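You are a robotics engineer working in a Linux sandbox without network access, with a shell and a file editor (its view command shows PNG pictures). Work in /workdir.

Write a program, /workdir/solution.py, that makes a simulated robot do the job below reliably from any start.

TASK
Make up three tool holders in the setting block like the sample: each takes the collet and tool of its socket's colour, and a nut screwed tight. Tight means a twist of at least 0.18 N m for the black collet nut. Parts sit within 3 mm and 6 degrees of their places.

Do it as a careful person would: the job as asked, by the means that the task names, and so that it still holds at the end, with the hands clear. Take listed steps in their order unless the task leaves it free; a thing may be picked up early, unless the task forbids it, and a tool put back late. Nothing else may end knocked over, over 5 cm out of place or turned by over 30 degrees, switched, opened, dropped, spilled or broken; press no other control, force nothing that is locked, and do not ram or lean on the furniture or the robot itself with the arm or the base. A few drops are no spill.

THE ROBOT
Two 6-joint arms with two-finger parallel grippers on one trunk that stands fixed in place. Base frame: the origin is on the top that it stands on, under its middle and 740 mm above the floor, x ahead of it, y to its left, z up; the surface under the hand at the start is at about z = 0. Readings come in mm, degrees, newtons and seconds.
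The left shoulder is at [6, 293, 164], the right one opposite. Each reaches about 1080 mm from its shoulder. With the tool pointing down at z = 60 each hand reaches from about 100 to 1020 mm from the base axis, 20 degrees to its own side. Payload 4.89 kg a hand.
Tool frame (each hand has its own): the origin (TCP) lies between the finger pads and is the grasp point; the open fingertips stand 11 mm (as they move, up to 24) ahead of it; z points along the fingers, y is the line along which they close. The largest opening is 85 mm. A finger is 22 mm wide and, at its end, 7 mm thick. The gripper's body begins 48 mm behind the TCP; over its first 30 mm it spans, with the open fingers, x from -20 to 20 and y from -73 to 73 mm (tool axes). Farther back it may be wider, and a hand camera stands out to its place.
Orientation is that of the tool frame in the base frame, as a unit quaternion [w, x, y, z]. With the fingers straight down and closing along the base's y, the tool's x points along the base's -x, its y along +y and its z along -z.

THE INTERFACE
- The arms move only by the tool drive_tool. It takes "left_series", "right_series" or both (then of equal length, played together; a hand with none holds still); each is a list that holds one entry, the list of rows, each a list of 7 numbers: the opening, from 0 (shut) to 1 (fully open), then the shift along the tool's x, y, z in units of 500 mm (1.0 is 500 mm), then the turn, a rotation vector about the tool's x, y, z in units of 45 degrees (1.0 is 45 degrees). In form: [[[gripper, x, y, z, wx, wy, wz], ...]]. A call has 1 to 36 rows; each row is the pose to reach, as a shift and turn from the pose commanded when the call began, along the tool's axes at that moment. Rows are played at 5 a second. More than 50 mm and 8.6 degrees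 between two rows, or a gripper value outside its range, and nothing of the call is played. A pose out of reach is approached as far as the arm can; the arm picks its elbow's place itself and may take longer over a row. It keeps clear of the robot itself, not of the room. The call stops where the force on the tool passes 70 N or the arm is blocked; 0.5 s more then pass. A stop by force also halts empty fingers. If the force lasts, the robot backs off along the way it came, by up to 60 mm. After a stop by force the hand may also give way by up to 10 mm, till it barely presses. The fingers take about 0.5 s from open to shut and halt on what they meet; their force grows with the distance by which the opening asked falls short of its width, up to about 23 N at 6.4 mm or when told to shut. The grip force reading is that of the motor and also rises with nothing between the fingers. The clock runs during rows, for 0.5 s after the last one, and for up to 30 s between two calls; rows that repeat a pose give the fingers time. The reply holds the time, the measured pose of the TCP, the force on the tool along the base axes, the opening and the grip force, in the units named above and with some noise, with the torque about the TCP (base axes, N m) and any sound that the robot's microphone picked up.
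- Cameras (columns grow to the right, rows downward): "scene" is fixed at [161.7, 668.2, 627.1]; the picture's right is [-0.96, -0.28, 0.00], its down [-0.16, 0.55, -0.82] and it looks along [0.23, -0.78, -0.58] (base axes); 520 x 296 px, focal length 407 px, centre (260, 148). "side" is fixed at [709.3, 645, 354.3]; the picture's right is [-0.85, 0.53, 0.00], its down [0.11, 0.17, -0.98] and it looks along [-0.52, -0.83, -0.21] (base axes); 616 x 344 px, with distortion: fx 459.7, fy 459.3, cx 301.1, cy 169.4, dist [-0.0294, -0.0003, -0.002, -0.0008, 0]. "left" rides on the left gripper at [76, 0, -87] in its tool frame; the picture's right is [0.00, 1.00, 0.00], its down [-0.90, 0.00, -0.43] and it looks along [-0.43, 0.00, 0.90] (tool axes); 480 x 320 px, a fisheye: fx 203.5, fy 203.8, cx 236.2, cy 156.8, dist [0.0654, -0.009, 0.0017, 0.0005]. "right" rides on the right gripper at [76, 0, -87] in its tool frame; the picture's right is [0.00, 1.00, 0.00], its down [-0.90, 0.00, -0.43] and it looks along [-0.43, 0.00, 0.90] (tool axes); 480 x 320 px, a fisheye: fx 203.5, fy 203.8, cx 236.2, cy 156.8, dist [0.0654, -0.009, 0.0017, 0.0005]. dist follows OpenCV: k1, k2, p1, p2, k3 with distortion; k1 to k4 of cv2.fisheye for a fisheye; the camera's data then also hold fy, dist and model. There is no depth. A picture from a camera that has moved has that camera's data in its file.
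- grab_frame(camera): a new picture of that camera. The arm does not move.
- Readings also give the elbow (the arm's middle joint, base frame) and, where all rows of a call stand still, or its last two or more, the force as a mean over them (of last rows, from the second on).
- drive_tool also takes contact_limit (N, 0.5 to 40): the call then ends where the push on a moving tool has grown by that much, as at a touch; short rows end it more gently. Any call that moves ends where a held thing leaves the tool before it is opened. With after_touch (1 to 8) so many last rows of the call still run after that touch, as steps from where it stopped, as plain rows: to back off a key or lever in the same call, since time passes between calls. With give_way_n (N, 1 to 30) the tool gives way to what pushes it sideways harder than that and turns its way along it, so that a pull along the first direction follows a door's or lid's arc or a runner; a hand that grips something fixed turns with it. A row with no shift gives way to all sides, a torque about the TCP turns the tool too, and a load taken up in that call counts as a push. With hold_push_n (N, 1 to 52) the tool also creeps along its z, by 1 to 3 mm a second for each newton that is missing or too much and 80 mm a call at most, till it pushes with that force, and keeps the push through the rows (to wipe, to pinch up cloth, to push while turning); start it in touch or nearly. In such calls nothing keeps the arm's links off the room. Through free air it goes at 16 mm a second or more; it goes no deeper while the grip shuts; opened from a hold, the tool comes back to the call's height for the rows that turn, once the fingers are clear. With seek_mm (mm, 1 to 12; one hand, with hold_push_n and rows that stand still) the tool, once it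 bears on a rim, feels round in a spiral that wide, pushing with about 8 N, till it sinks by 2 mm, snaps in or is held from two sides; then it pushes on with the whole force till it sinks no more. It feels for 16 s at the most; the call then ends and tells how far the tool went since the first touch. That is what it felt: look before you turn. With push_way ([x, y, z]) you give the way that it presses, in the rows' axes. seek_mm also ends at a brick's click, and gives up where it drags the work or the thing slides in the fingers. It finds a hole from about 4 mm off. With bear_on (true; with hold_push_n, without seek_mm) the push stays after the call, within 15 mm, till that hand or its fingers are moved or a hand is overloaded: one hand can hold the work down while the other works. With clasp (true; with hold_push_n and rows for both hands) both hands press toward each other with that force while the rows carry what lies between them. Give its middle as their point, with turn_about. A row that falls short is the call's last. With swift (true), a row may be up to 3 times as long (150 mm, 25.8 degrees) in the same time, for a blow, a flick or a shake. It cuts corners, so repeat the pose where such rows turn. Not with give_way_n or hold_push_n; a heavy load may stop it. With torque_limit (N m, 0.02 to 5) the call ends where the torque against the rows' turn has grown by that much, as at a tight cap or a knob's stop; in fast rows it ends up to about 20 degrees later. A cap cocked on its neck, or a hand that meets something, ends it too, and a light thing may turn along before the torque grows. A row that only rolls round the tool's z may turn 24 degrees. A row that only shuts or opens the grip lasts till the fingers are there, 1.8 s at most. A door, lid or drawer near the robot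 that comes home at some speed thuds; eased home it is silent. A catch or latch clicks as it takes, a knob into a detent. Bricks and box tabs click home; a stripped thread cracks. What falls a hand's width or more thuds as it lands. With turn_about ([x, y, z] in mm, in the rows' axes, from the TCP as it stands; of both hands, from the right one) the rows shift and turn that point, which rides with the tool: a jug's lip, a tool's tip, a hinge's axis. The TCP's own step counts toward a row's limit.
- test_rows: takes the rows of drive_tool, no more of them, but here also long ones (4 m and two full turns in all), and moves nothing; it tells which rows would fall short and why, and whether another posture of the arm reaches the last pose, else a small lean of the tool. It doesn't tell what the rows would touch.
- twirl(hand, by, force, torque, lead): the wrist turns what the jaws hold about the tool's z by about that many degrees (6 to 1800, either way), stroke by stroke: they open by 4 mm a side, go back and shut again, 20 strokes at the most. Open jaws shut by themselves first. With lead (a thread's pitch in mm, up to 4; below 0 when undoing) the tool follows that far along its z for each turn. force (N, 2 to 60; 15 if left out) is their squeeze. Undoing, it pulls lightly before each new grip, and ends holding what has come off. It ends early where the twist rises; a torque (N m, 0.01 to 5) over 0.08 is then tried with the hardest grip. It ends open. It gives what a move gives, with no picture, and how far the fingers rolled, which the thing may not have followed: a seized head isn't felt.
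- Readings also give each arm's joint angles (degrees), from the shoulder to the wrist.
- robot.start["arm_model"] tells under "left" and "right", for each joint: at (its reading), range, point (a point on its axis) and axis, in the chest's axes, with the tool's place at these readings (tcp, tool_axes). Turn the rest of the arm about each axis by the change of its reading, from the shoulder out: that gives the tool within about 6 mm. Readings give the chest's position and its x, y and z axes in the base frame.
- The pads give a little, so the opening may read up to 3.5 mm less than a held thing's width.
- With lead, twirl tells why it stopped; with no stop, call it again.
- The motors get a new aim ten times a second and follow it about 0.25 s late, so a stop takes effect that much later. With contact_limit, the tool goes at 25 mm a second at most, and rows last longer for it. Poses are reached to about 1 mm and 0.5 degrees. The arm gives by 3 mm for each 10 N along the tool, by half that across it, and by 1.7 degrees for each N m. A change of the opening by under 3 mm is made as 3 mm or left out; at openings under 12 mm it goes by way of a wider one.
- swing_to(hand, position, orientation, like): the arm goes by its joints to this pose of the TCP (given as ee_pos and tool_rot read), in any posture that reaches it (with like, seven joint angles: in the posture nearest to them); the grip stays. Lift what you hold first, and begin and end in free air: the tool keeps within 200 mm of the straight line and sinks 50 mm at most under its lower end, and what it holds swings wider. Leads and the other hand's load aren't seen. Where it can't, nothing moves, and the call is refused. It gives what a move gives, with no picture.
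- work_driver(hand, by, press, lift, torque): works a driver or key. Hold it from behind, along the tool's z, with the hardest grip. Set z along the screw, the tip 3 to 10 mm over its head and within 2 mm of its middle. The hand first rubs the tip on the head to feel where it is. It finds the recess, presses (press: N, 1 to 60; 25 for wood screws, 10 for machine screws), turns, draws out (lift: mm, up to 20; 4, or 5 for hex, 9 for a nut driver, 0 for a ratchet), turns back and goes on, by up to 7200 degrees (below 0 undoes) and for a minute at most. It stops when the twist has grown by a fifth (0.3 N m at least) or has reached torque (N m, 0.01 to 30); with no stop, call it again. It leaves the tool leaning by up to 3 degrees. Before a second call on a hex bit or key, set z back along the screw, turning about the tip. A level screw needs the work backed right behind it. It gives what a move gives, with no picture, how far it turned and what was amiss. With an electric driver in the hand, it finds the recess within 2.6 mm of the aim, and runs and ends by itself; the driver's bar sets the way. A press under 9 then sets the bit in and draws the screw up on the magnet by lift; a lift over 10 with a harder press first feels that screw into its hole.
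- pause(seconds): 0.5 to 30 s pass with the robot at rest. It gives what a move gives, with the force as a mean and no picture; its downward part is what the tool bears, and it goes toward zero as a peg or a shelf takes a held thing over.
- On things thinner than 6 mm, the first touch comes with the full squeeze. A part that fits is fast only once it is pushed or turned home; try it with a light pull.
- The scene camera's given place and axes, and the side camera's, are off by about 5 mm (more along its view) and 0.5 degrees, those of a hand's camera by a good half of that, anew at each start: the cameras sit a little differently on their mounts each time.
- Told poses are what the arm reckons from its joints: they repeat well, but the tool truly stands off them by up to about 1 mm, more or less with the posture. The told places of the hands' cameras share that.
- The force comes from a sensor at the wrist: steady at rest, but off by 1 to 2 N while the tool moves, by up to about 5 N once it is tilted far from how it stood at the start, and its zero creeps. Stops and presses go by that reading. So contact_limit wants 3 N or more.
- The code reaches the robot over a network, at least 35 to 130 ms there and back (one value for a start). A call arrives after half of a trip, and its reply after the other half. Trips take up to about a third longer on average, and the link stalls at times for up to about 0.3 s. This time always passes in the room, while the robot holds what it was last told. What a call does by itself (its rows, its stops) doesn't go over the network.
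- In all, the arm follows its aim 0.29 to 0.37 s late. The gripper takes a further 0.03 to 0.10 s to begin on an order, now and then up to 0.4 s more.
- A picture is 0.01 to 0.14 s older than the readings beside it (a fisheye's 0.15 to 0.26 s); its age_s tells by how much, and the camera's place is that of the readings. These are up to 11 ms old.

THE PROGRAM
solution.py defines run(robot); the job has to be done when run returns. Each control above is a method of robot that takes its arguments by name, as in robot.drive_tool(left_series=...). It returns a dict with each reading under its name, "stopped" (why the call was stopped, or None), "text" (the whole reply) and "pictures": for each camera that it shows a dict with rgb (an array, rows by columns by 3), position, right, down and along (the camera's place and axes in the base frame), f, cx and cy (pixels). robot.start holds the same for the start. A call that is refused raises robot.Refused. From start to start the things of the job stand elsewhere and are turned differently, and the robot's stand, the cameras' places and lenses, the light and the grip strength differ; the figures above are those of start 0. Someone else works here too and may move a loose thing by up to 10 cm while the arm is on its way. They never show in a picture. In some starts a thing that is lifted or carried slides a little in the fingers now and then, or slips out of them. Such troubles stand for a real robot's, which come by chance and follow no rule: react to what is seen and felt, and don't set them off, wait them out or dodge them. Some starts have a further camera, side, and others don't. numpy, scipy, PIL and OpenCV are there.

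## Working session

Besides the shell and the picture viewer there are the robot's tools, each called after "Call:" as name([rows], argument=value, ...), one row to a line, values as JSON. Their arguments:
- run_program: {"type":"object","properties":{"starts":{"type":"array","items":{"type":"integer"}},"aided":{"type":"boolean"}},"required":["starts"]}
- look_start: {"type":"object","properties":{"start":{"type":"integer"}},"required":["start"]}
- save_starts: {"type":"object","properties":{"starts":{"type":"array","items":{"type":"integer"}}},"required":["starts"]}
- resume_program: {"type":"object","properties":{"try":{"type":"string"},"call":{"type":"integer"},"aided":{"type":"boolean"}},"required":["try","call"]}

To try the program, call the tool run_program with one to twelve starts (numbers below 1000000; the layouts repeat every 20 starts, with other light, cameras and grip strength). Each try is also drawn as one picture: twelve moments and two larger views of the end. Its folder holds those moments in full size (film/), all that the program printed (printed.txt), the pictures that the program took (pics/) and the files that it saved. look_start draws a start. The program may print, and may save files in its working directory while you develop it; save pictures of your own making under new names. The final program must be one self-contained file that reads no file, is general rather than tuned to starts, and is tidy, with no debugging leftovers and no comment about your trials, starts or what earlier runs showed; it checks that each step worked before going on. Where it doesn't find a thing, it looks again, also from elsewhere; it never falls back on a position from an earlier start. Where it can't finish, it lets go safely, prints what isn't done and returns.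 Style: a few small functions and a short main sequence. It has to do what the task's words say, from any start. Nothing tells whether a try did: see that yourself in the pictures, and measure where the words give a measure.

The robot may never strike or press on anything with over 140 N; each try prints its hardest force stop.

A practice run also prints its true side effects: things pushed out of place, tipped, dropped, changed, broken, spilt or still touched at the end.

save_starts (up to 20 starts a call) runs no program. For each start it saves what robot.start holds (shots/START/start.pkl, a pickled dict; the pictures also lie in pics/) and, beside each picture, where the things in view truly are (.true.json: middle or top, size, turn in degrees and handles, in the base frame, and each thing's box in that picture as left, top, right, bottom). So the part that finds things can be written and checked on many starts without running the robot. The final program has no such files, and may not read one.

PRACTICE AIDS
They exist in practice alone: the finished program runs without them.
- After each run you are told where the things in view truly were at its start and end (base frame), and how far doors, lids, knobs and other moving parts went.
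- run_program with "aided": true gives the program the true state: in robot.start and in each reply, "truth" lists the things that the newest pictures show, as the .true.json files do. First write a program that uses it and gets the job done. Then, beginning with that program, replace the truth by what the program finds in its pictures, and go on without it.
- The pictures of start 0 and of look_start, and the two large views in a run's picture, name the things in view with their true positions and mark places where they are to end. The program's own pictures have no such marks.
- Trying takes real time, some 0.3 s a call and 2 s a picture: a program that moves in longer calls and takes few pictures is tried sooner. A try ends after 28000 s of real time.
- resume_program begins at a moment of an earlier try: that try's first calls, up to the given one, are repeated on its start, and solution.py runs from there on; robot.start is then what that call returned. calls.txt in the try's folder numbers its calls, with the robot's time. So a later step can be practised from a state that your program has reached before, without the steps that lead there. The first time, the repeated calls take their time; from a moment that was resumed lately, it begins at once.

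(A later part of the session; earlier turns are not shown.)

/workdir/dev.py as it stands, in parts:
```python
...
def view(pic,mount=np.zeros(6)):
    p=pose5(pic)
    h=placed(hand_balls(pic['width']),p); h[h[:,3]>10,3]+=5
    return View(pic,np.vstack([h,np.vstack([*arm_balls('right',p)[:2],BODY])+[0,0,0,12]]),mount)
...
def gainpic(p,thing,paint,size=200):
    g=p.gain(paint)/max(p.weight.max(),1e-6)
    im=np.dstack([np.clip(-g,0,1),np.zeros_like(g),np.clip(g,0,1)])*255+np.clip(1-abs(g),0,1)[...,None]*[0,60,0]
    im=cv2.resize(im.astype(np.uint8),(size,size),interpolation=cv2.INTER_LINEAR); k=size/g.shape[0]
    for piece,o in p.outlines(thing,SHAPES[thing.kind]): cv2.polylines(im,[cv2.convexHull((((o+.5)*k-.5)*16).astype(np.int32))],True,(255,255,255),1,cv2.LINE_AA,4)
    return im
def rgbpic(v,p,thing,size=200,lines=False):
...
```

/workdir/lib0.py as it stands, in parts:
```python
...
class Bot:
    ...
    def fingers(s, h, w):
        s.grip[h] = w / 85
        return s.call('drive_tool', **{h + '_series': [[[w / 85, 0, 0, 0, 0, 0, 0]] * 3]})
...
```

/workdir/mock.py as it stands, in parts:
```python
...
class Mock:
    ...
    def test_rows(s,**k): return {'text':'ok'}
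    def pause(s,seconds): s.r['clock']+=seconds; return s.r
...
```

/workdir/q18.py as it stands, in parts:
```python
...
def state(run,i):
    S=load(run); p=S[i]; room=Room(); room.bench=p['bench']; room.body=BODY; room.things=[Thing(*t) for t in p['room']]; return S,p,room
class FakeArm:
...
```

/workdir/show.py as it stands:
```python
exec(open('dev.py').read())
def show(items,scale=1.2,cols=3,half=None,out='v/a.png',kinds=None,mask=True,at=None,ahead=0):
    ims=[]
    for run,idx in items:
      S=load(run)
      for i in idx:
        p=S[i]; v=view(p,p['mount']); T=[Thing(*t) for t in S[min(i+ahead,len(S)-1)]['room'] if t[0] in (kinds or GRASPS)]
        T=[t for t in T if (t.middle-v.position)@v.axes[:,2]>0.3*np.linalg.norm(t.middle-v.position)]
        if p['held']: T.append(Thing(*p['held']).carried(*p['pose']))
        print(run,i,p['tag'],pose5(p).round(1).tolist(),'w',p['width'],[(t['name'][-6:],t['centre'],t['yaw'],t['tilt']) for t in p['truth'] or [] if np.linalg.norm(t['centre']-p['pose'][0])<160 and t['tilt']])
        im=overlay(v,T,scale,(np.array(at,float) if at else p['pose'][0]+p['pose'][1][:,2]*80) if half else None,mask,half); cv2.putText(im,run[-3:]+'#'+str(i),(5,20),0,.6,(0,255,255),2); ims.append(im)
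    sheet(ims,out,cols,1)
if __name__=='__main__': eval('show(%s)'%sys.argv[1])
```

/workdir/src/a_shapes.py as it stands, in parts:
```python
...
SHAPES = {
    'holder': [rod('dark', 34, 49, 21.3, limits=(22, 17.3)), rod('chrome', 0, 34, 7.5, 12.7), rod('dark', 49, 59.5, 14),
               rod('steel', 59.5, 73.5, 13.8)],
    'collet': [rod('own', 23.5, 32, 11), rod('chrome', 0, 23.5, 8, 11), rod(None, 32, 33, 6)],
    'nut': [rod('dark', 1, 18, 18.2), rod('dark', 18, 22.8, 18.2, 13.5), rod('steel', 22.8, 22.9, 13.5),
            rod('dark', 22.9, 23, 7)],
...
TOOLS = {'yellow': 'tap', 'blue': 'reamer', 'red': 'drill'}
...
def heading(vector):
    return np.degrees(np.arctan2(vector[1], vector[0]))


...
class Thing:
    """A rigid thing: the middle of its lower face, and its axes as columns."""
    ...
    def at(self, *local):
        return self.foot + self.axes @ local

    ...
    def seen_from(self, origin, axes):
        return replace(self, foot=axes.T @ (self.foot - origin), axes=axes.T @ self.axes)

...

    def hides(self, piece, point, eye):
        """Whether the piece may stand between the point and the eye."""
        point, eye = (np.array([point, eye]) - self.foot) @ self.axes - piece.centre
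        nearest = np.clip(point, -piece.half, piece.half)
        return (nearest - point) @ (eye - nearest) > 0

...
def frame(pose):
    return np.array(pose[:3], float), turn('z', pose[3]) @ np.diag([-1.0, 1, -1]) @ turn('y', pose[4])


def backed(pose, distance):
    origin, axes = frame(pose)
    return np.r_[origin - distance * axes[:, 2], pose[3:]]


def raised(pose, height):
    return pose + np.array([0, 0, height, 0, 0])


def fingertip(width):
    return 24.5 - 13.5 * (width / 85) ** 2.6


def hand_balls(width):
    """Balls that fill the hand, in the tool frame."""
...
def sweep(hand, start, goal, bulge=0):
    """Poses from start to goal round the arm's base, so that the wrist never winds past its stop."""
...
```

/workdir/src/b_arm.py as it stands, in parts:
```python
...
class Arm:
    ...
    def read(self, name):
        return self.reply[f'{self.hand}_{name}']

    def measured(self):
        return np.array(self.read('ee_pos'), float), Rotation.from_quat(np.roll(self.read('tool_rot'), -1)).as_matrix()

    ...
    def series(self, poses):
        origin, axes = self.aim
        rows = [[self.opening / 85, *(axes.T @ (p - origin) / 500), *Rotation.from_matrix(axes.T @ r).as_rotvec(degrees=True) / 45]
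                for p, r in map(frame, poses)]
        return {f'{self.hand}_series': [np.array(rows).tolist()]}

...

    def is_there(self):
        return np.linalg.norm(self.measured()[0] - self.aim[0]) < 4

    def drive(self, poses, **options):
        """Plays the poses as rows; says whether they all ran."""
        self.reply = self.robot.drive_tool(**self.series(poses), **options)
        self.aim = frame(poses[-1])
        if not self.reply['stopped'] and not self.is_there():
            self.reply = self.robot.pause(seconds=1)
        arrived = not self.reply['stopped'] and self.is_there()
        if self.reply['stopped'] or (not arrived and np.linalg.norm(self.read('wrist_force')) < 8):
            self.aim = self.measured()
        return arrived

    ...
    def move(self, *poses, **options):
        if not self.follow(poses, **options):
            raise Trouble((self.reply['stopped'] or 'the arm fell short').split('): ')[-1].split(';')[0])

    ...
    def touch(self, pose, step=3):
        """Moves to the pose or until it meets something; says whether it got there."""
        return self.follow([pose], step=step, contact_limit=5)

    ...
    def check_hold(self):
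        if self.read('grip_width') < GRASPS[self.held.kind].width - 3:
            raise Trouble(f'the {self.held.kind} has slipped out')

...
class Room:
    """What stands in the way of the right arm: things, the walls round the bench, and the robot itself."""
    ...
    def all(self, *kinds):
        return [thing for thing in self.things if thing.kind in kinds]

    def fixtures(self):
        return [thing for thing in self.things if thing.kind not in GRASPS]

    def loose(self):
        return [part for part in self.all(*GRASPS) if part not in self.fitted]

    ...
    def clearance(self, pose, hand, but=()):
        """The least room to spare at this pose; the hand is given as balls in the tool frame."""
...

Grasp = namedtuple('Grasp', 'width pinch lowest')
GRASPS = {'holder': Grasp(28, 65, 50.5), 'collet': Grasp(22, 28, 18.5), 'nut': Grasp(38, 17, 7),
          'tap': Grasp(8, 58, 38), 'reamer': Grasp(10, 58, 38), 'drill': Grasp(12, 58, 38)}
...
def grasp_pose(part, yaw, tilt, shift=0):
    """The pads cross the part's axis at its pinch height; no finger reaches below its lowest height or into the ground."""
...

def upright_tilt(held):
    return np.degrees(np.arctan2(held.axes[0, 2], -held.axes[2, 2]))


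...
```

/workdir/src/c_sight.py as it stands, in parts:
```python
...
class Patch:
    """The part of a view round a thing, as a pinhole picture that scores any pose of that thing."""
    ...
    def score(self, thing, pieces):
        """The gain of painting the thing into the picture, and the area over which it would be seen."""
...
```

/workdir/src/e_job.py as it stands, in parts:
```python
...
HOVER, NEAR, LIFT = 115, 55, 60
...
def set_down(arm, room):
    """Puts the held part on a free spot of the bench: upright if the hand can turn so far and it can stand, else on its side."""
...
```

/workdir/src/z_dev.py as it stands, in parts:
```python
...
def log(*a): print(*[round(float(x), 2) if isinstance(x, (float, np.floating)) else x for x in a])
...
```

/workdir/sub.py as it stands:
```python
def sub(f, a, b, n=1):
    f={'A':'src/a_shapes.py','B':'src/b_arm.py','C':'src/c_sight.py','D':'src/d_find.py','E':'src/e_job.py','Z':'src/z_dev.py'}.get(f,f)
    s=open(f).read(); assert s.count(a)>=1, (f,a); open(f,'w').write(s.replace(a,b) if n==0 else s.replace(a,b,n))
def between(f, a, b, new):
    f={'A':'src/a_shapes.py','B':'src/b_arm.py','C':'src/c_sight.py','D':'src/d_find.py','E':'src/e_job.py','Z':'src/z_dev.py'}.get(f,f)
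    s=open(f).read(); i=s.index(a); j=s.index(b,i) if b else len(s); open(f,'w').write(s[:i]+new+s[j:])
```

View /workdir/v/a.png

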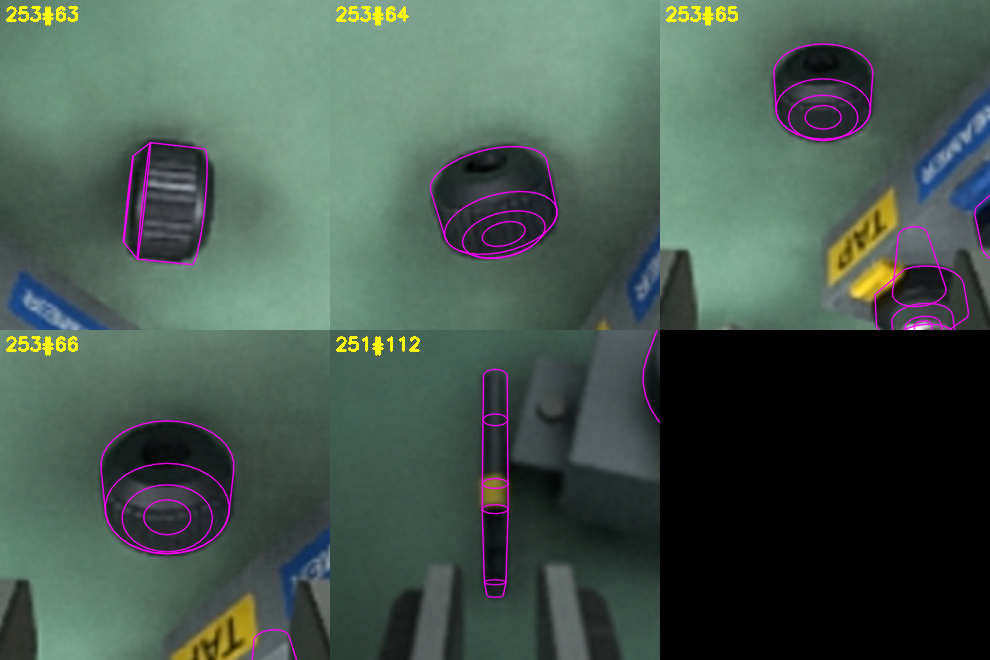

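```bash
cd /workdir; sed -n '355,372p;394,398p' runs/020_start256/calls.txt | cut -c1-260; cat x2.py | head -30; python show.py "[('020_start256',[55,56])],scale=1.1,cols=2"
```

```text
355 452.3 s grab_frame
356 452.5 s test_rows
357 456.0 s drive_tool
358 457.2 s pause
359 457.3 s grab_frame
360 460.0 s test_rows
361 462.3 s drive_tool
362 463.4 s pause
363 463.5 s grab_frame
364 464.8 s drive_tool
365 465.9 s pause
366 466.0 s grab_frame
367 469.0 s drive_tool
368 470.6 s pause
369 471.9 s drive_tool
370 473.1 s drive_tool
371 473.3 s test_rows
372 476.6 s drive_tool
394 497.0 s grab_frame
395 497.8 s test_rows
396 502.5 s drive_tool
397 504.1 s pause
398 505.2 s drive_tool

np.set_printoptions(suppress=True, linewidth=200, precision=1)
def run(robot):
    arm = Arm(robot, 'right'); arm.opening = 55
    def rep(tag):
        o = arm.measured()[0]
        print(tag, o, 'yaw %.1f' % (heading(arm.measured()[1][:, 1]) - 90), np.array(arm.read('wrist_force')), np.array(arm.read('moment')) * 100, arm.read('grip_width'), arm.reply['clock'], (arm.reply['stopped'] or '')[:150])
    def truth():
        for t in robot.grab_frame(camera='side' if 'side' in robot.start.get('pictures', {}) else 'scene').get('truth') or []:
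            if 'nut' in t['name'] and t['centre'][2] > 60: print('      nut', t['centre'], t['yaw'])
        for t in robot.grab_frame(camera='right').get('truth') or []:
            if 'nut' in t['name'] and t['centre'][2] > 60: print('      nut', t['centre'], t['yaw'])
    def test(limit):
        arm.grip(0); p = arm.pose
        arm.drive([p - [0, 0, 0, 1.5 * i, 0] for i in range(1, 21)], torque_limit=limit); rep('test')
        arm.reply = robot.pause(seconds=0.5); rep('  rest')
        arm.grip(55); truth()
    rep('start'); truth()
    test(0.1)
    for k in range(2):
        arm.reply = robot.twirl(hand='right', by=360, force=15, lead=1.5, torque=0.32); arm.aim = arm.measured(); rep('twirl')
        print('     ', [l for l in arm.reply['text'].split('\n') if not l.startswith(('left', 'right', 'chest', 'clock'))]); truth()
    test(0.25)
020_start256 55 approach [-47.0, -245.1, 126.1, -45.1, -45.0] w 40.0 []
020_start256 56 approach [-17.2, -275.2, 80.9, -44.9, -44.8] w 40.0 []
```

View /workdir/v/a.png

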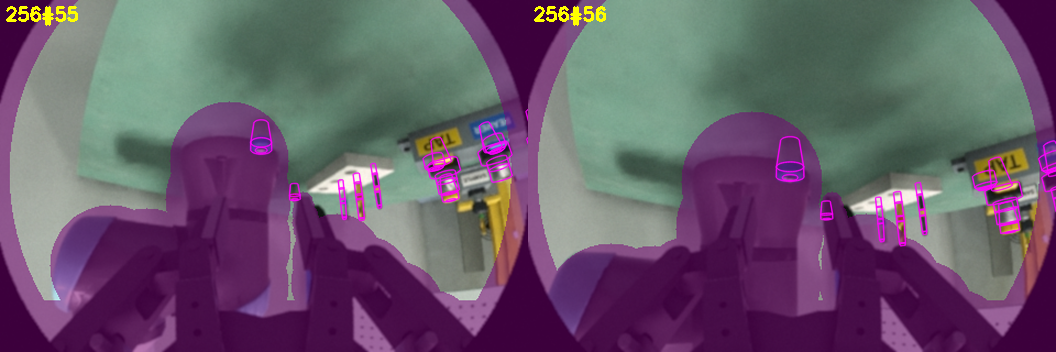

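```bash
cd /workdir; cat > x3.py <<'E'

np.set_printoptions(suppress=True, linewidth=200, precision=1)
def run(robot):
    arm = Arm(robot, 'right'); arm.opening = 40
    def rep(tag):
        print(tag, arm.measured()[0], arm.read('joint angles'), np.array(arm.read('wrist_force')), arm.reply['clock'], [l for l in arm.reply['text'].split('\n') if not l.startswith(('left', 'right', 'chest', 'clock'))])
    rep('start')
    goal = np.array([10.0, -301.8, 42.6, -45, -45])
    print(robot.test_rows(**arm.series([goal]))['text'])
    arm.touch(goal, step=5); rep('touch')
    print(robot.test_rows(**arm.series([goal]))['text'])
    arm.drive([goal] * 3); rep('again')
    arm.drive([goal] * 3); rep('again')
    arm.move(backed(goal, 100)); rep('back')
    for yaw in range(0, 360, 15):
        out = []
        for tilt in (-60, -45, -30, -15, 0, 15, 30, 45, 60):
            part = Thing('collet', np.array([20.5, -312.5, 0]))
            p = grasp_pose(part, yaw, tilt)
            room = Room()
            c = min(room.clearance(q, hand_balls(40)) for q in (p, backed(p, HOVER), raised(p, LIFT)))
            t = robot.test_rows(**arm.series(sweep('right', arm.pose, backed(p, 100)) + [p]))['text'] if c > -40 else None
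            out.append('%4d%s' % (c, '-' if t is None else 'x' if 'fall short' in t else 'O'))
        print(yaw, *out)
E
cat src/a_shapes.py src/b_arm.py src/c_sight.py src/d_find.py src/e_job.py x3.py > solution.py
```

```text
(no output)
```

Call:
resume_program(try="020_start256", call=366, aided=true)

```text
start 256: the program ran to its end; ended at 484 s after 58 calls; force stops 0; side effects: none; picture: runs/021_start256/film.png
truly, at the start (base frame, mm): tool holder middle [345.0, 226.0, 37.0], turned -89.0 degrees; red collet middle [241.0, -434.0, 17.0], turned -174.0 degrees; red-banded drill middle [268.0, -305.0, 48.0], turned -57.0 degrees; tool holder middle [149.0, -22.0, 37.0], turned -88.0 degrees; blue collet middle [21.0, -313.0, 17.0], turned -65.0 degrees; blue-banded reamer middle [295.0, -347.0, 45.0], turned -57.0 degrees; tool holder middle [396.0, 71.0, 37.0], turned -170.0 degrees; yellow collet middle [407.0, -76.0, 10.0], turned -130.0 degrees; yellow-banded tap middle [241.0, -263.0, 42.0], turned -57.0 degrees; black collet nut middle [48.0, 279.0, 12.0], turned 148.0 degrees; black collet nut middle [297.0, -162.0, 12.0], turned 87.0 degrees; black collet nut middle [289.0, -52.0, 12.0], turned -97.0 degrees; lid middle [560.0, 420.0, 153.0], turned -90.0 degrees; penetrating oil can middle [560.0, 420.0, 81.0], turned -90.0 degrees; finished sample chuck middle [470.0, -80.0, 82.0], turned -90.0 degrees
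truly, at the end (base frame, mm): tool holder middle [200.0, -80.0, 45.0], turned -92.0 degrees; red collet middle [241.0, -434.0, 17.0], turned -174.0 degrees; red-banded drill middle [268.0, -305.0, 48.0], turned -57.0 degrees; tool holder middle [200.0, -152.0, 45.0], turned -88.0 degrees; blue collet middle [21.0, -313.0, 17.0], turned -65.0 degrees; blue-banded reamer middle [295.0, -347.0, 45.0], turned -57.0 degrees; tool holder middle [200.0, -8.0, 45.0], turned -89.0 degrees; yellow collet middle [200.0, -152.0, 77.0], turned 32.0 degrees; yellow-banded tap middle [241.0, -263.0, 42.0], turned -57.0 degrees; black collet nut middle [48.0, 279.0, 12.0], turned 148.0 degrees; black collet nut middle [297.0, -162.0, 12.0], turned 87.0 degrees; black collet nut middle [289.0, -52.0, 12.0], turned -97.0 degrees; tool stand middle [247.0, -318.0, 11.0], turned -57.0 degrees
start [ -17.3 -275.1   81.2] [102.9, -8.1, 0.0, 141.2, 93.0, 112.0, 155.9] [-1.5 -2.3 -0.4] 466.0 ['taken']
right hand would fall short: row 1 (row 1: the arm would meet the robot's body; short by 7.0 mm and 0.0 degrees; no clear posture reaches the last pose from here; it does with the tool turned by [-7.0, 7.0, -11.0] degrees about the base axes)
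touch [   6.8 -298.8   46.9] [99.0, -8.1, 0.0, 148.9, 102.0, 114.5, 152.6] [-1.4 -1.5 -0.9] 470.6 []
right hand would fall short: row 1 (row 1: the arm would meet the robot's body; short by 6.0 mm and 0.0 degrees; no clear posture reaches the last pose from here; it does with the tool turned by [-7.0, 7.0, -11.0] degrees about the base axes)
again [   6.8 -298.8   46.9] [99.0, -8.1, 0.0, 148.9, 102.0, 114.5, 152.6] [-1.  -1.7 -1.1] 473.3 []
again [   6.8 -298.8   46.9] [99.0, -8.1, 0.0, 148.9, 102.0, 114.5, 152.6] [-1.5 -1.5 -1. ] 475.8 []
back [ -40.1 -250.7  113.1] [105.7, -6.5, 0.0, 133.6, 85.8, 110.2, 158.7] [-0.2 -2.6 -0.7] 477.1 []
0   -8x  -14x  -51-  -68- -116- -103- -122- -101-  -98-
15  -16x  -44-  -73-  -98- -116- -104- -100- -103-  -72-
30  -40-  -80-  -91- -104- -116- -103- -102-  -79-  -43-
45  -85- -116-  -94- -103- -116-  -99-  -95-  -55-  -21x
60 -135- -119-  -94- -111- -116-  -94-  -74-  -33x   -8x
75 -135- -101- -124- -133- -116-  -87-  -54-  -15x   15x
90 -117- -112- -154- -159- -116-  -82-  -40-  -10x  -49-
105 -129- -127- -180- -179- -116-  -70-  -30O  -30x  -48-
120 -126- -124- -173- -174- -116-  -54-  -20O   21O  -20x
135 -120- -108- -144- -151- -116-  -57-  -14x   17x   -5x
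150 -114- -105- -115- -126- -116-  -60-  -16x   -2x   -1x
165 -112- -109-  -96- -106- -116-  -63-  -32x   -6x   -5x
180  -80- -101- -122- -103- -116-  -68-  -51-  -14x   -8x
195  -58-  -78- -100- -104- -116-  -82-  -73-  -44-  -16x
210  -41-  -55-  -87- -103- -116- -104-  -91-  -80-  -40-
225  -21x  -35x  -64- -103- -116- -103-  -94- -116-  -85-
240  -13x  -17x  -44-  -90- -116- -111-  -94- -119- -135-
255  -10x   -8x  -27x  -73- -116- -133- -124- -101- -135-
270  -49-  -10x  -13x  -58- -116- -159- -154- -112- -117-
285  -48-  -30x   -9O  -54- -116- -179- -180- -127- -129-
300  -20O   18O   -7O  -53- -116- -174- -173- -124- -126-
315   -5x   17x   -9x  -57- -116- -151- -144- -108- -120-
330   -1x   -2x  -16x  -60- -116- -126- -115- -105- -114-
345   -5x   -6x  -32x  -63- -116- -106-  -96- -109- -112-
```

```bash
cd /workdir; cat > q20.py <<'E'
import re,glob,numpy as np,collections
D=collections.defaultdict(list)
for f in sorted(glob.glob('runs/0[12]*/log.txt')):
    for l in open(f):
        m=re.match(r'\s+refit #(\d+) (\w+)\S* \[(.*?)\] lean (\d+) hd \S+ m (\S+) shift \S+\s+\[err \[(.*?)\] true tilt (\d+)',l)
        if m:
            e=np.linalg.norm([float(x) for x in m.group(6).split()]); D[m.group(2),int(m.group(4))>30,e<5].append((float(m.group(5)),f[5:-8],m.group(1)))
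for k in sorted(D): 
    v=sorted(D[k]); print(k,len(v),np.percentile([x[0] for x in v],[0,5,50,100]).round(2),v[:2] if k[2] else v[-3:])
D=collections.defaultdict(list)
for f in sorted(glob.glob('runs/0[12]*/log.txt')):
    for l in open(f):
        m=re.match(r'\s+new (\w+)\S* \[(.*?)\] lean (\d+) hd \S+ (\S+)',l)
        if m: D[m.group(1),int(m.group(3))>30].append((float(m.group(4)),f[5:-8]))
for k in sorted(D): 
    v=sorted(D[k]); print(k,len(v),np.percentile([x[0] for x in v],[0,5,50,100]).round(2),v[:3])
E
python q20.py; grep -h "inspect #" runs/019*/log.txt runs/020*/log.txt | grep "True\|m 0\." | cut -c1-130 | sort -k3,4 | awk 'NR%2==0' | head -30
```

```text
('collet', False, np.False_) 2 [0.51 0.51 0.54 0.56] [(0.51, '020_start253', '24'), (0.56, '020_start253', '23')]
('collet', False, np.True_) 105 [0.4  0.41 0.56 0.72] [(0.4, '019_start224', '26'), (0.4, '019_start228', '29')]
('collet', True, np.False_) 6 [0.13 0.13 0.13 0.13] [(0.13, '020_start256', '82'), (0.13, '020_start256', '84'), (0.13, '020_start256', '86')]
('collet', True, np.True_) 68 [0.32 0.37 0.45 0.53] [(0.32, '019_start236', '31'), (0.35, '019_start234', '28')]
('drill', False, np.True_) 26 [0.4  0.4  0.47 0.6 ] [(0.4, '019_start233', '54'), (0.4, '020_start256', '66')]
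('drill', True, np.True_) 9 [0.42 0.43 0.49 0.51] [(0.42, '020_start259', '75'), (0.44, '020_start246', '139')]
('holder', False, np.False_) 12 [0.09 0.1  0.21 0.37] [(0.25, '020_start240', '15'), (0.36, '020_start240', '14'), (0.37, '020_start240', '13')]
('holder', False, np.True_) 147 [0.34 0.59 0.75 0.9 ] [(0.34, '020_start242', '54'), (0.38, '020_start242', '56')]
('holder', True, np.False_) 8 [0.27 0.28 0.32 0.37] [(0.34, '020_start247', '34'), (0.35, '020_start247', '24'), (0.37, '020_start247', '22')]
('holder', True, np.True_) 122 [0.28 0.37 0.48 0.75] [(0.28, '020_start256', '28'), (0.3, '020_start256', '30')]
('nut', False, np.True_) 88 [0.42 0.43 0.55 1.05] [(0.42, '019_start223', '34'), (0.42, '019_start224', '45')]
('nut', True, np.True_) 102 [0.23 0.32 0.5  0.74] [(0.23, '020_start253', '126'), (0.24, '020_start253', '124')]
('reamer', False, np.True_) 32 [0.09 0.15 0.46 0.78] [(0.09, '020_start259', '64'), (0.13, '019_start224', '34')]
('reamer', True, np.True_) 3 [0.48 0.48 0.5  0.54] [(0.48, '020_start249', '94'), (0.5, '020_start249', '92')]
('tap', False, np.True_) 30 [0.77 0.79 1.01 1.4 ] [(0.77, '019_start224', '29'), (0.78, '020_start251', '105')]
('tap', True, np.True_) 27 [0.59 0.63 0.67 0.74] [(0.59, '020_start251', '126'), (0.63, '020_start246', '103')]
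('collet', False) 83 [0.32 0.35 0.48 0.65] [(0.32, '020_start258'), (0.33, '019_start225'), (0.33, '019_start230')]
('collet', True) 23 [0.18 0.35 0.41 0.51] [(0.18, '020_start256'), (0.35, '020_start256'), (0.36, '020_start256')]
('drill', False) 26 [0.45 0.46 0.55 0.73] [(0.45, '020_start251'), (0.45, '020_start256'), (0.47, '019_start233')]
('drill', True) 4 [0.43 0.43 0.45 0.46] [(0.43, '020_start256'), (0.44, '020_start259'), (0.46, '020_start246')]
('holder', False) 81 [0.23 0.56 0.73 0.92] [(0.23, '020_start240'), (0.42, '016_start203'), (0.46, '016_start203')]
('holder', True) 38 [0.33 0.37 0.43 0.69] [(0.33, '020_start256'), (0.36, '020_start251'), (0.37, '020_start240')]
('nut', False) 84 [0.46 0.52 0.7  1.1 ] [(0.46, '020_start259'), (0.48, '020_start251'), (0.51, '020_start251')]
('nut', True) 5 [0.54 0.55 0.59 0.62] [(0.54, '020_start259'), (0.59, '020_start253'), (0.59, '020_start259')]
('reamer', False) 28 [0.15 0.19 0.49 0.81] [(0.15, '020_start255'), (0.17, '019_start223'), (0.24, '019_start220')]
('reamer', True) 3 [0.15 0.18 0.48 0.58] [(0.15, '019_start229'), (0.48, '020_start249'), (0.58, '020_start256')]
('tap', False) 26 [0.87 0.89 1.06 1.59] [(0.87, '020_start256'), (0.88, '020_start258'), (0.93, '019_start233')]
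('tap', True) 9 [0.7  0.7  0.73 0.79] [(0.7, '020_start251'), (0.71, '020_start251'), (0.71, '020_start251')]
   inspect #45 False holder [298.7 -58.4 10.0] lean 0 hd -10 m 0.1  [err [6.7 17.6 -16.2] true tilt 67 yaw -85.0]
   inspect #52 False holder [300.7 -129.3 13.6] lean 0 hd -110 m 0.32  [err [-0.3 -0.3 -1.6] true tilt 1 yaw -110.0]
   inspect #157 False tap/yellow [300.2 -251.0 99.6] lean 0 hd -90 m 0.07  [err [-25.8 59.0 133.1] true tilt 90 yaw 104.0]
   inspect #54 True collet/yellow [199.5 -151.8 58.6] lean 0 hd 90 m 0.44  [err [-0.5 0.2 -1.9] true tilt 0 yaw 32.0]
   inspect #16 True holder [300.3 -201.8 7.2] lean 0 hd -93 m 0.42  [err [0.3 0.2 -1.1] true tilt 0 yaw 89.0]
   inspect #39 True holder [199.1 -7.8 7.2] lean 0 hd 89 m 0.32  [err [-0.9 0.2 -1.0] true tilt 0 yaw -89.0]
```

```bash
cd /workdir; cat > q21.py <<'E'
exec(open('q18.py').read().split("if __name__")[0])
S,p,room=state('020_start249',94)
part=[t for t in room.all('reamer')][0]; room.things.remove(part)
g=np.array([443.7,-75.1,27.4,350.1,-20.0]); arm=FakeArm(raised(g,120)); arm.held=part.seen_from(*frame(g)); arm.opening=0
arm.reaches=lambda poses:True; arm.move=lambda *a,**k:print('move',a[-1]); arm.touch=arm.move; arm.grip=lambda *a:0; arm.read=lambda n:10
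print(upright_tilt(arm.held))
try: set_down(arm,room)
except Trouble as t: print(t)
print([ (t.kind,t.foot.round()) for t in room.things])
E
python q21.py; grep -n "test_rows" runs/020_start249/calls.txt | tail -5; tail -30 runs/020_start249/calls.txt | awk '{print $4}' | uniq -c
```

```text
70.0
there is no clear way
[('socket', array([ 300., -101.,    0.])), ('socket', array([300., -29.,   0.])), ('socket', array([300.,  43.,   0.])), ('tab', array([ 300., -146.,    0.])), ('tab', array([300.,  88.,   0.])), ('stand', array([ 352., -283.,   -1.])), ('rack', array([331., 240.,  -1.])), ('sample', array([565., -31.,  -1.])), ('nut', array([156.,  85.,  -1.])), ('drill', array([ 377., -287.,    2.])), ('nut', array([559., 106.,  -0.])), ('holder', array([ 300., -101.,    8.])), ('holder', array([300., -29.,   8.])), ('holder', array([300.,  43.,   8.])), ('collet', array([ 300., -101.,   60.])), ('collet', array([300., -29.,  60.])), ('collet', array([300.,  43.,  60.])), ('tap', array([ 300., -101.,   60.])), ('nut', array([ 300., -101.,   78.]))]
606:606 741.0 s test_rows
607:607 741.2 s test_rows
608:608 741.5 s test_rows
609:609 741.7 s test_rows
610:610 741.9 s test_rows
     12 test_rows
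      1 drive_tool
      1 pause
      1 grab_frame
      1 drive_tool
      1 pause
      1 grab_frame
     12 drive_tool
```

```bash
cd /workdir; grep -h "refit.*reamer" runs/019*/log.txt runs/020*/log.txt | grep "lean 0" | awk '{for(i=1;i<=NF;i++) if($i=="m") printf "%s ", $(i+1)}'; echo; cat > q22.py <<'E'
exec(open('q18.py').read().split("if __name__")[0])
ims=[]
for run,i in (('020_start259',63),('020_start259',64),('019_start224',33),('019_start224',34),('020_start256',70),('020_start256',71)):
    S,p,room=state(run,i); v=view(p,p['mount']); part=room.all('reamer')[0]
    pa=Patch(v,room,part,5); ims+= [np.vstack([rgbpic(v,pa,part,190,True),gainpic(pa,part,'steel',190),gainpic(pa,part,'blue',190)])]
    print(run,i,[ (pc.paint,pa.score(part,[pc]).round(1).tolist()) for pc in SHAPES['reamer']])
cv2.imwrite('v/a.png',np.hstack(ims))
E
python q22.py
```

```text
0.17 0.53 0.46 0.69 0.13 0.29 0.72 0.29 0.66 0.22 0.71 0.76 0.78 0.75 0.21 0.63 0.26 0.64 0.32 0.75 0.45 0.74 0.27 0.34 0.39 0.63 0.35 0.72 0.41 0.41 0.09 0.64 
020_start259 63 [('own', [-0.800000011920929, 16.200000762939453]), ('chrome', [0.0, 0.0]), ('chrome', [0.0, 0.0]), ('chrome', [0.0, 0.0]), ('steel', [0.0, 0.0])]
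020_start259 64 [('own', [0.30000001192092896, 97.19999694824219]), ('chrome', [0.0, 0.0]), ('chrome', [0.0, 0.0]), ('chrome', [0.0, 0.0]), ('steel', [-37.400001525878906, 57.29999923706055])]
019_start224 33 [('own', [21.799999237060547, 44.79999923706055]), ('chrome', [0.0, 0.0]), ('chrome', [0.0, 0.0]), ('chrome', [0.0, 0.0]), ('steel', [8.699999809265137, 21.399999618530273])]
019_start224 34 [('own', [-67.5999984741211, 83.80000305175781]), ('chrome', [0.0, 0.0]), ('chrome', [0.0, 0.0]), ('chrome', [0.0, 0.0]), ('steel', [1.899999976158142, 54.900001525878906])]
020_start256 70 [('own', [-30.399999618530273, 84.0]), ('chrome', [0.0, 0.0]), ('chrome', [0.0, 0.0]), ('chrome', [0.0, 0.0]), ('steel', [26.299999237060547, 54.79999923706055])]
020_start256 71 [('own', [-48.400001525878906, 153.10000610351562]), ('chrome', [0.0, 0.0]), ('chrome', [0.0, 0.0]), ('chrome', [0.0, 0.0]), ('steel', [40.20000076293945, 106.0999984741211])]
```

View /workdir/v/a.png

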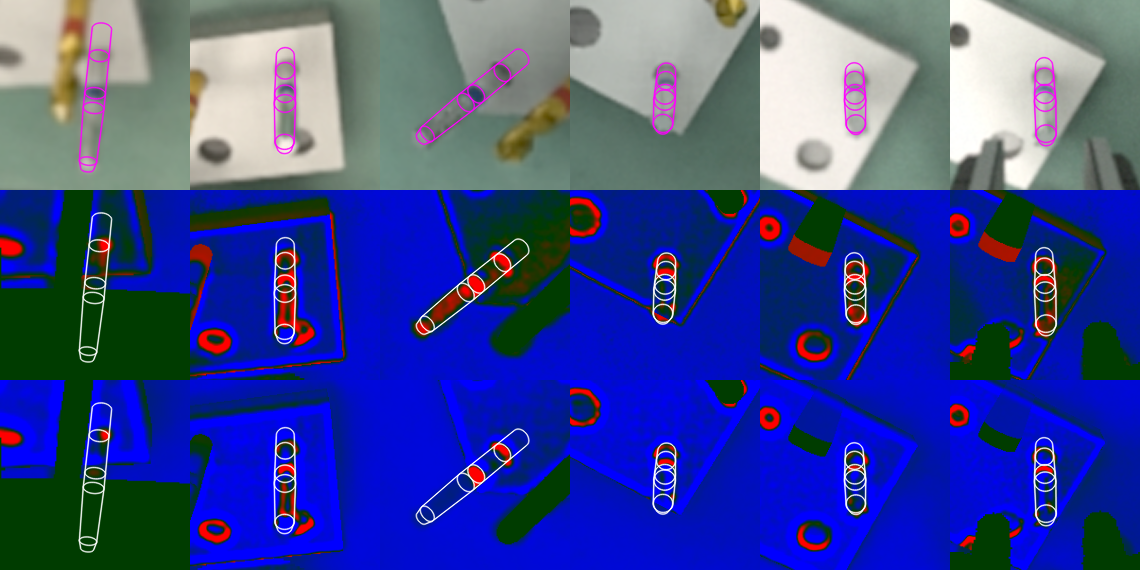

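```bash
cd /workdir; cp -r src old/src_v2; cat > /tmp/ed.py <<'E'
exec(open('sub.py').read())
sub('A', """    def hides(self""", """    def surface(self):
        rings = [piece.corners[:32] * (1 - t) + piece.corners[32:] * t for piece in SHAPES[self.kind] for t in np.linspace(0, 1, 9)]
        return self.foot + np.vstack(rings) @ self.axes.T

    def hides(self""")
sub('B', """    def is_there(self):
        return np.linalg.norm(self.measured()[0] - self.aim[0]) < 4
""", """    def lag(self):
        return np.linalg.norm(self.measured()[0] - self.aim[0])
""")
sub('B', """        if not self.reply['stopped'] and not self.is_there():
            self.reply = self.robot.pause(seconds=1)
        arrived = not self.reply['stopped'] and self.is_there()
        if self.reply['stopped'] or (not arrived and np.linalg.norm(self.read('wrist_force')) < 8):
""", """        if not self.reply['stopped'] and self.lag() > 4:
            self.reply = self.robot.pause(seconds=1)
        arrived = not self.reply['stopped'] and self.lag() < 8
        if self.reply['stopped'] or (self.lag() > 4 and np.linalg.norm(self.read('wrist_force')) < 8):
""")
sub('B', "GRASPS[self.held.kind].width - 3", "PINCHES[self.held.kind].width - 3")
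sub('B', "not in GRASPS]", "not in PINCHES]")
sub('B', "self.all(*GRASPS)", "self.all(*PINCHES)")
between('B', "Grasp = namedtuple", "def upright_tilt", '''# ---------------------------------------------------------------- grasps

# Where a part is held for fitting: its width there, the height on it, and how low on it a finger may reach.
Pinch = namedtuple('Pinch', 'width height lowest')
PINCHES = {'holder': Pinch(28, 65, 50.5), 'collet': Pinch(22, 28, 18.5), 'nut': Pinch(38, 17, 7),
           'tap': Pinch(8, 58, 38), 'reamer': Pinch(10, 58, 38), 'drill': Pinch(12, 58, 38)}
Grasp = namedtuple('Grasp', 'pose_for width opening fits')
MOST_TILT = 56


def fingertips(part, height, depth, yaw, tilt, shift):
    """Where the fingertips stand when they reach so deep past this height on the part's axis, but not into the ground."""
    across, _, along = frame([0, 0, 0, yaw, tilt])[1].T
    tip = part.at(0, 0, height) + depth * along + shift * across
    return np.r_[tip[:2], max(tip[2], max(0, part.bottom) + 1 + 11 * abs(across[2])), yaw, tilt]


def between_fingers(part, tips):
    """The least and greatest tool y of what lies between the fingers."""
    origin, axes = frame(tips)
    x, y, z = ((part.surface() - origin) @ axes).T
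    y = np.append(y[(abs(x) < 11) & (z < 0)], 0)
    return y.min(), y.max()


def fitting_turns(part):
    """Yaws and tilts at which the pads lie flat against the part, and the camera sees a tool from its side; each with a cost."""
    if part.lean < 8:
        tilts = range(-45, 1 if part.kind in TOOLS.values() else 46, 15)
        return [(yaw, tilt, 0.1 * abs(tilt)) for yaw in range(0, 360, 15) for tilt in tilts]
    yaw, tilt = heading(part.axes[:, 2]), max(0, part.lean - 45)
    return [(yaw + 90 - 90 * side, side * (tilt + more), 0.1 * abs(more))
            for side in (1, -1) for more in (0, 7, -7, 15) if tilt + more < 61]


def fitting_pose(index, shift, part):
    width, height, lowest = PINCHES[part.kind]
    yaw, tilt, _ = fitting_turns(part)[index]
    across, _, along = frame([0, 0, 0, yaw, tilt])[1].T
    depth = (height - lowest - 11 * abs(across @ part.axes[:, 2])) / max(0.1, -along @ part.axes[:, 2])
    return backed(fingertips(part, height, np.clip(depth, 3.5, 20), yaw, tilt, shift), fingertip(width))


def fitting_grasps(part):
    """Yields the grasps in which the part can go into its place, each with a cost."""
    width = PINCHES[part.kind].width
    for (index, (*_, cost)), shift, play in itertools.product(enumerate(fitting_turns(part)), (0, -5, 5), (18, 8)):
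        yield cost + 0.4 * abs(shift) + 0.2 * (18 - play), Grasp(partial(fitting_pose, index, shift), width, width + play, True)


def moving_pose(height, depth, spin, tilt, shift, part):
    tips = fingertips(part, height, depth, spin + heading(part.axes[:, 2]) * (part.lean < 179), tilt, shift)
    low, high = between_fingers(part, tips)
    tips[:3] += frame(tips)[1][:, 1] * (low + high) / 2
    return backed(tips, fingertip(high - low)), high - low


def moving_grasps(part):
    """Yields grasps that only serve to move or turn a fallen part, across it or from end to end, each with a cost."""
    if part.lying:
        holds = [(height, 5, spin, 0) for height in np.linspace(6, part.length - 6, 5) for spin in (0, 180)]
        holds += [(part.length / 2, 20, spin, shift) for spin in (90, 270) for shift in (0, -6, 6)]
    else:
        holds = [(part.length / 2, 8, spin, 0) for spin in range(0, 360, 30)]
    for (height, depth, spin, shift), tilt in itertools.product(holds, range(-45, 46, 15)):
        pose_for = partial(moving_pose, height, depth, spin, tilt, shift)
        pose, width = pose_for(part)
        cost = 0.03 * slant(part.seen_from(*frame(pose))) + 0.1 * abs(height - part.length / 2) + 0.3 * abs(shift)
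        yield from ((cost + 0.2 * (18 - play), Grasp(pose_for, width, width + play, False)) for play in (18, 8) if width + play <= 85)


''')
E
echo
```

```text
(no output)
```

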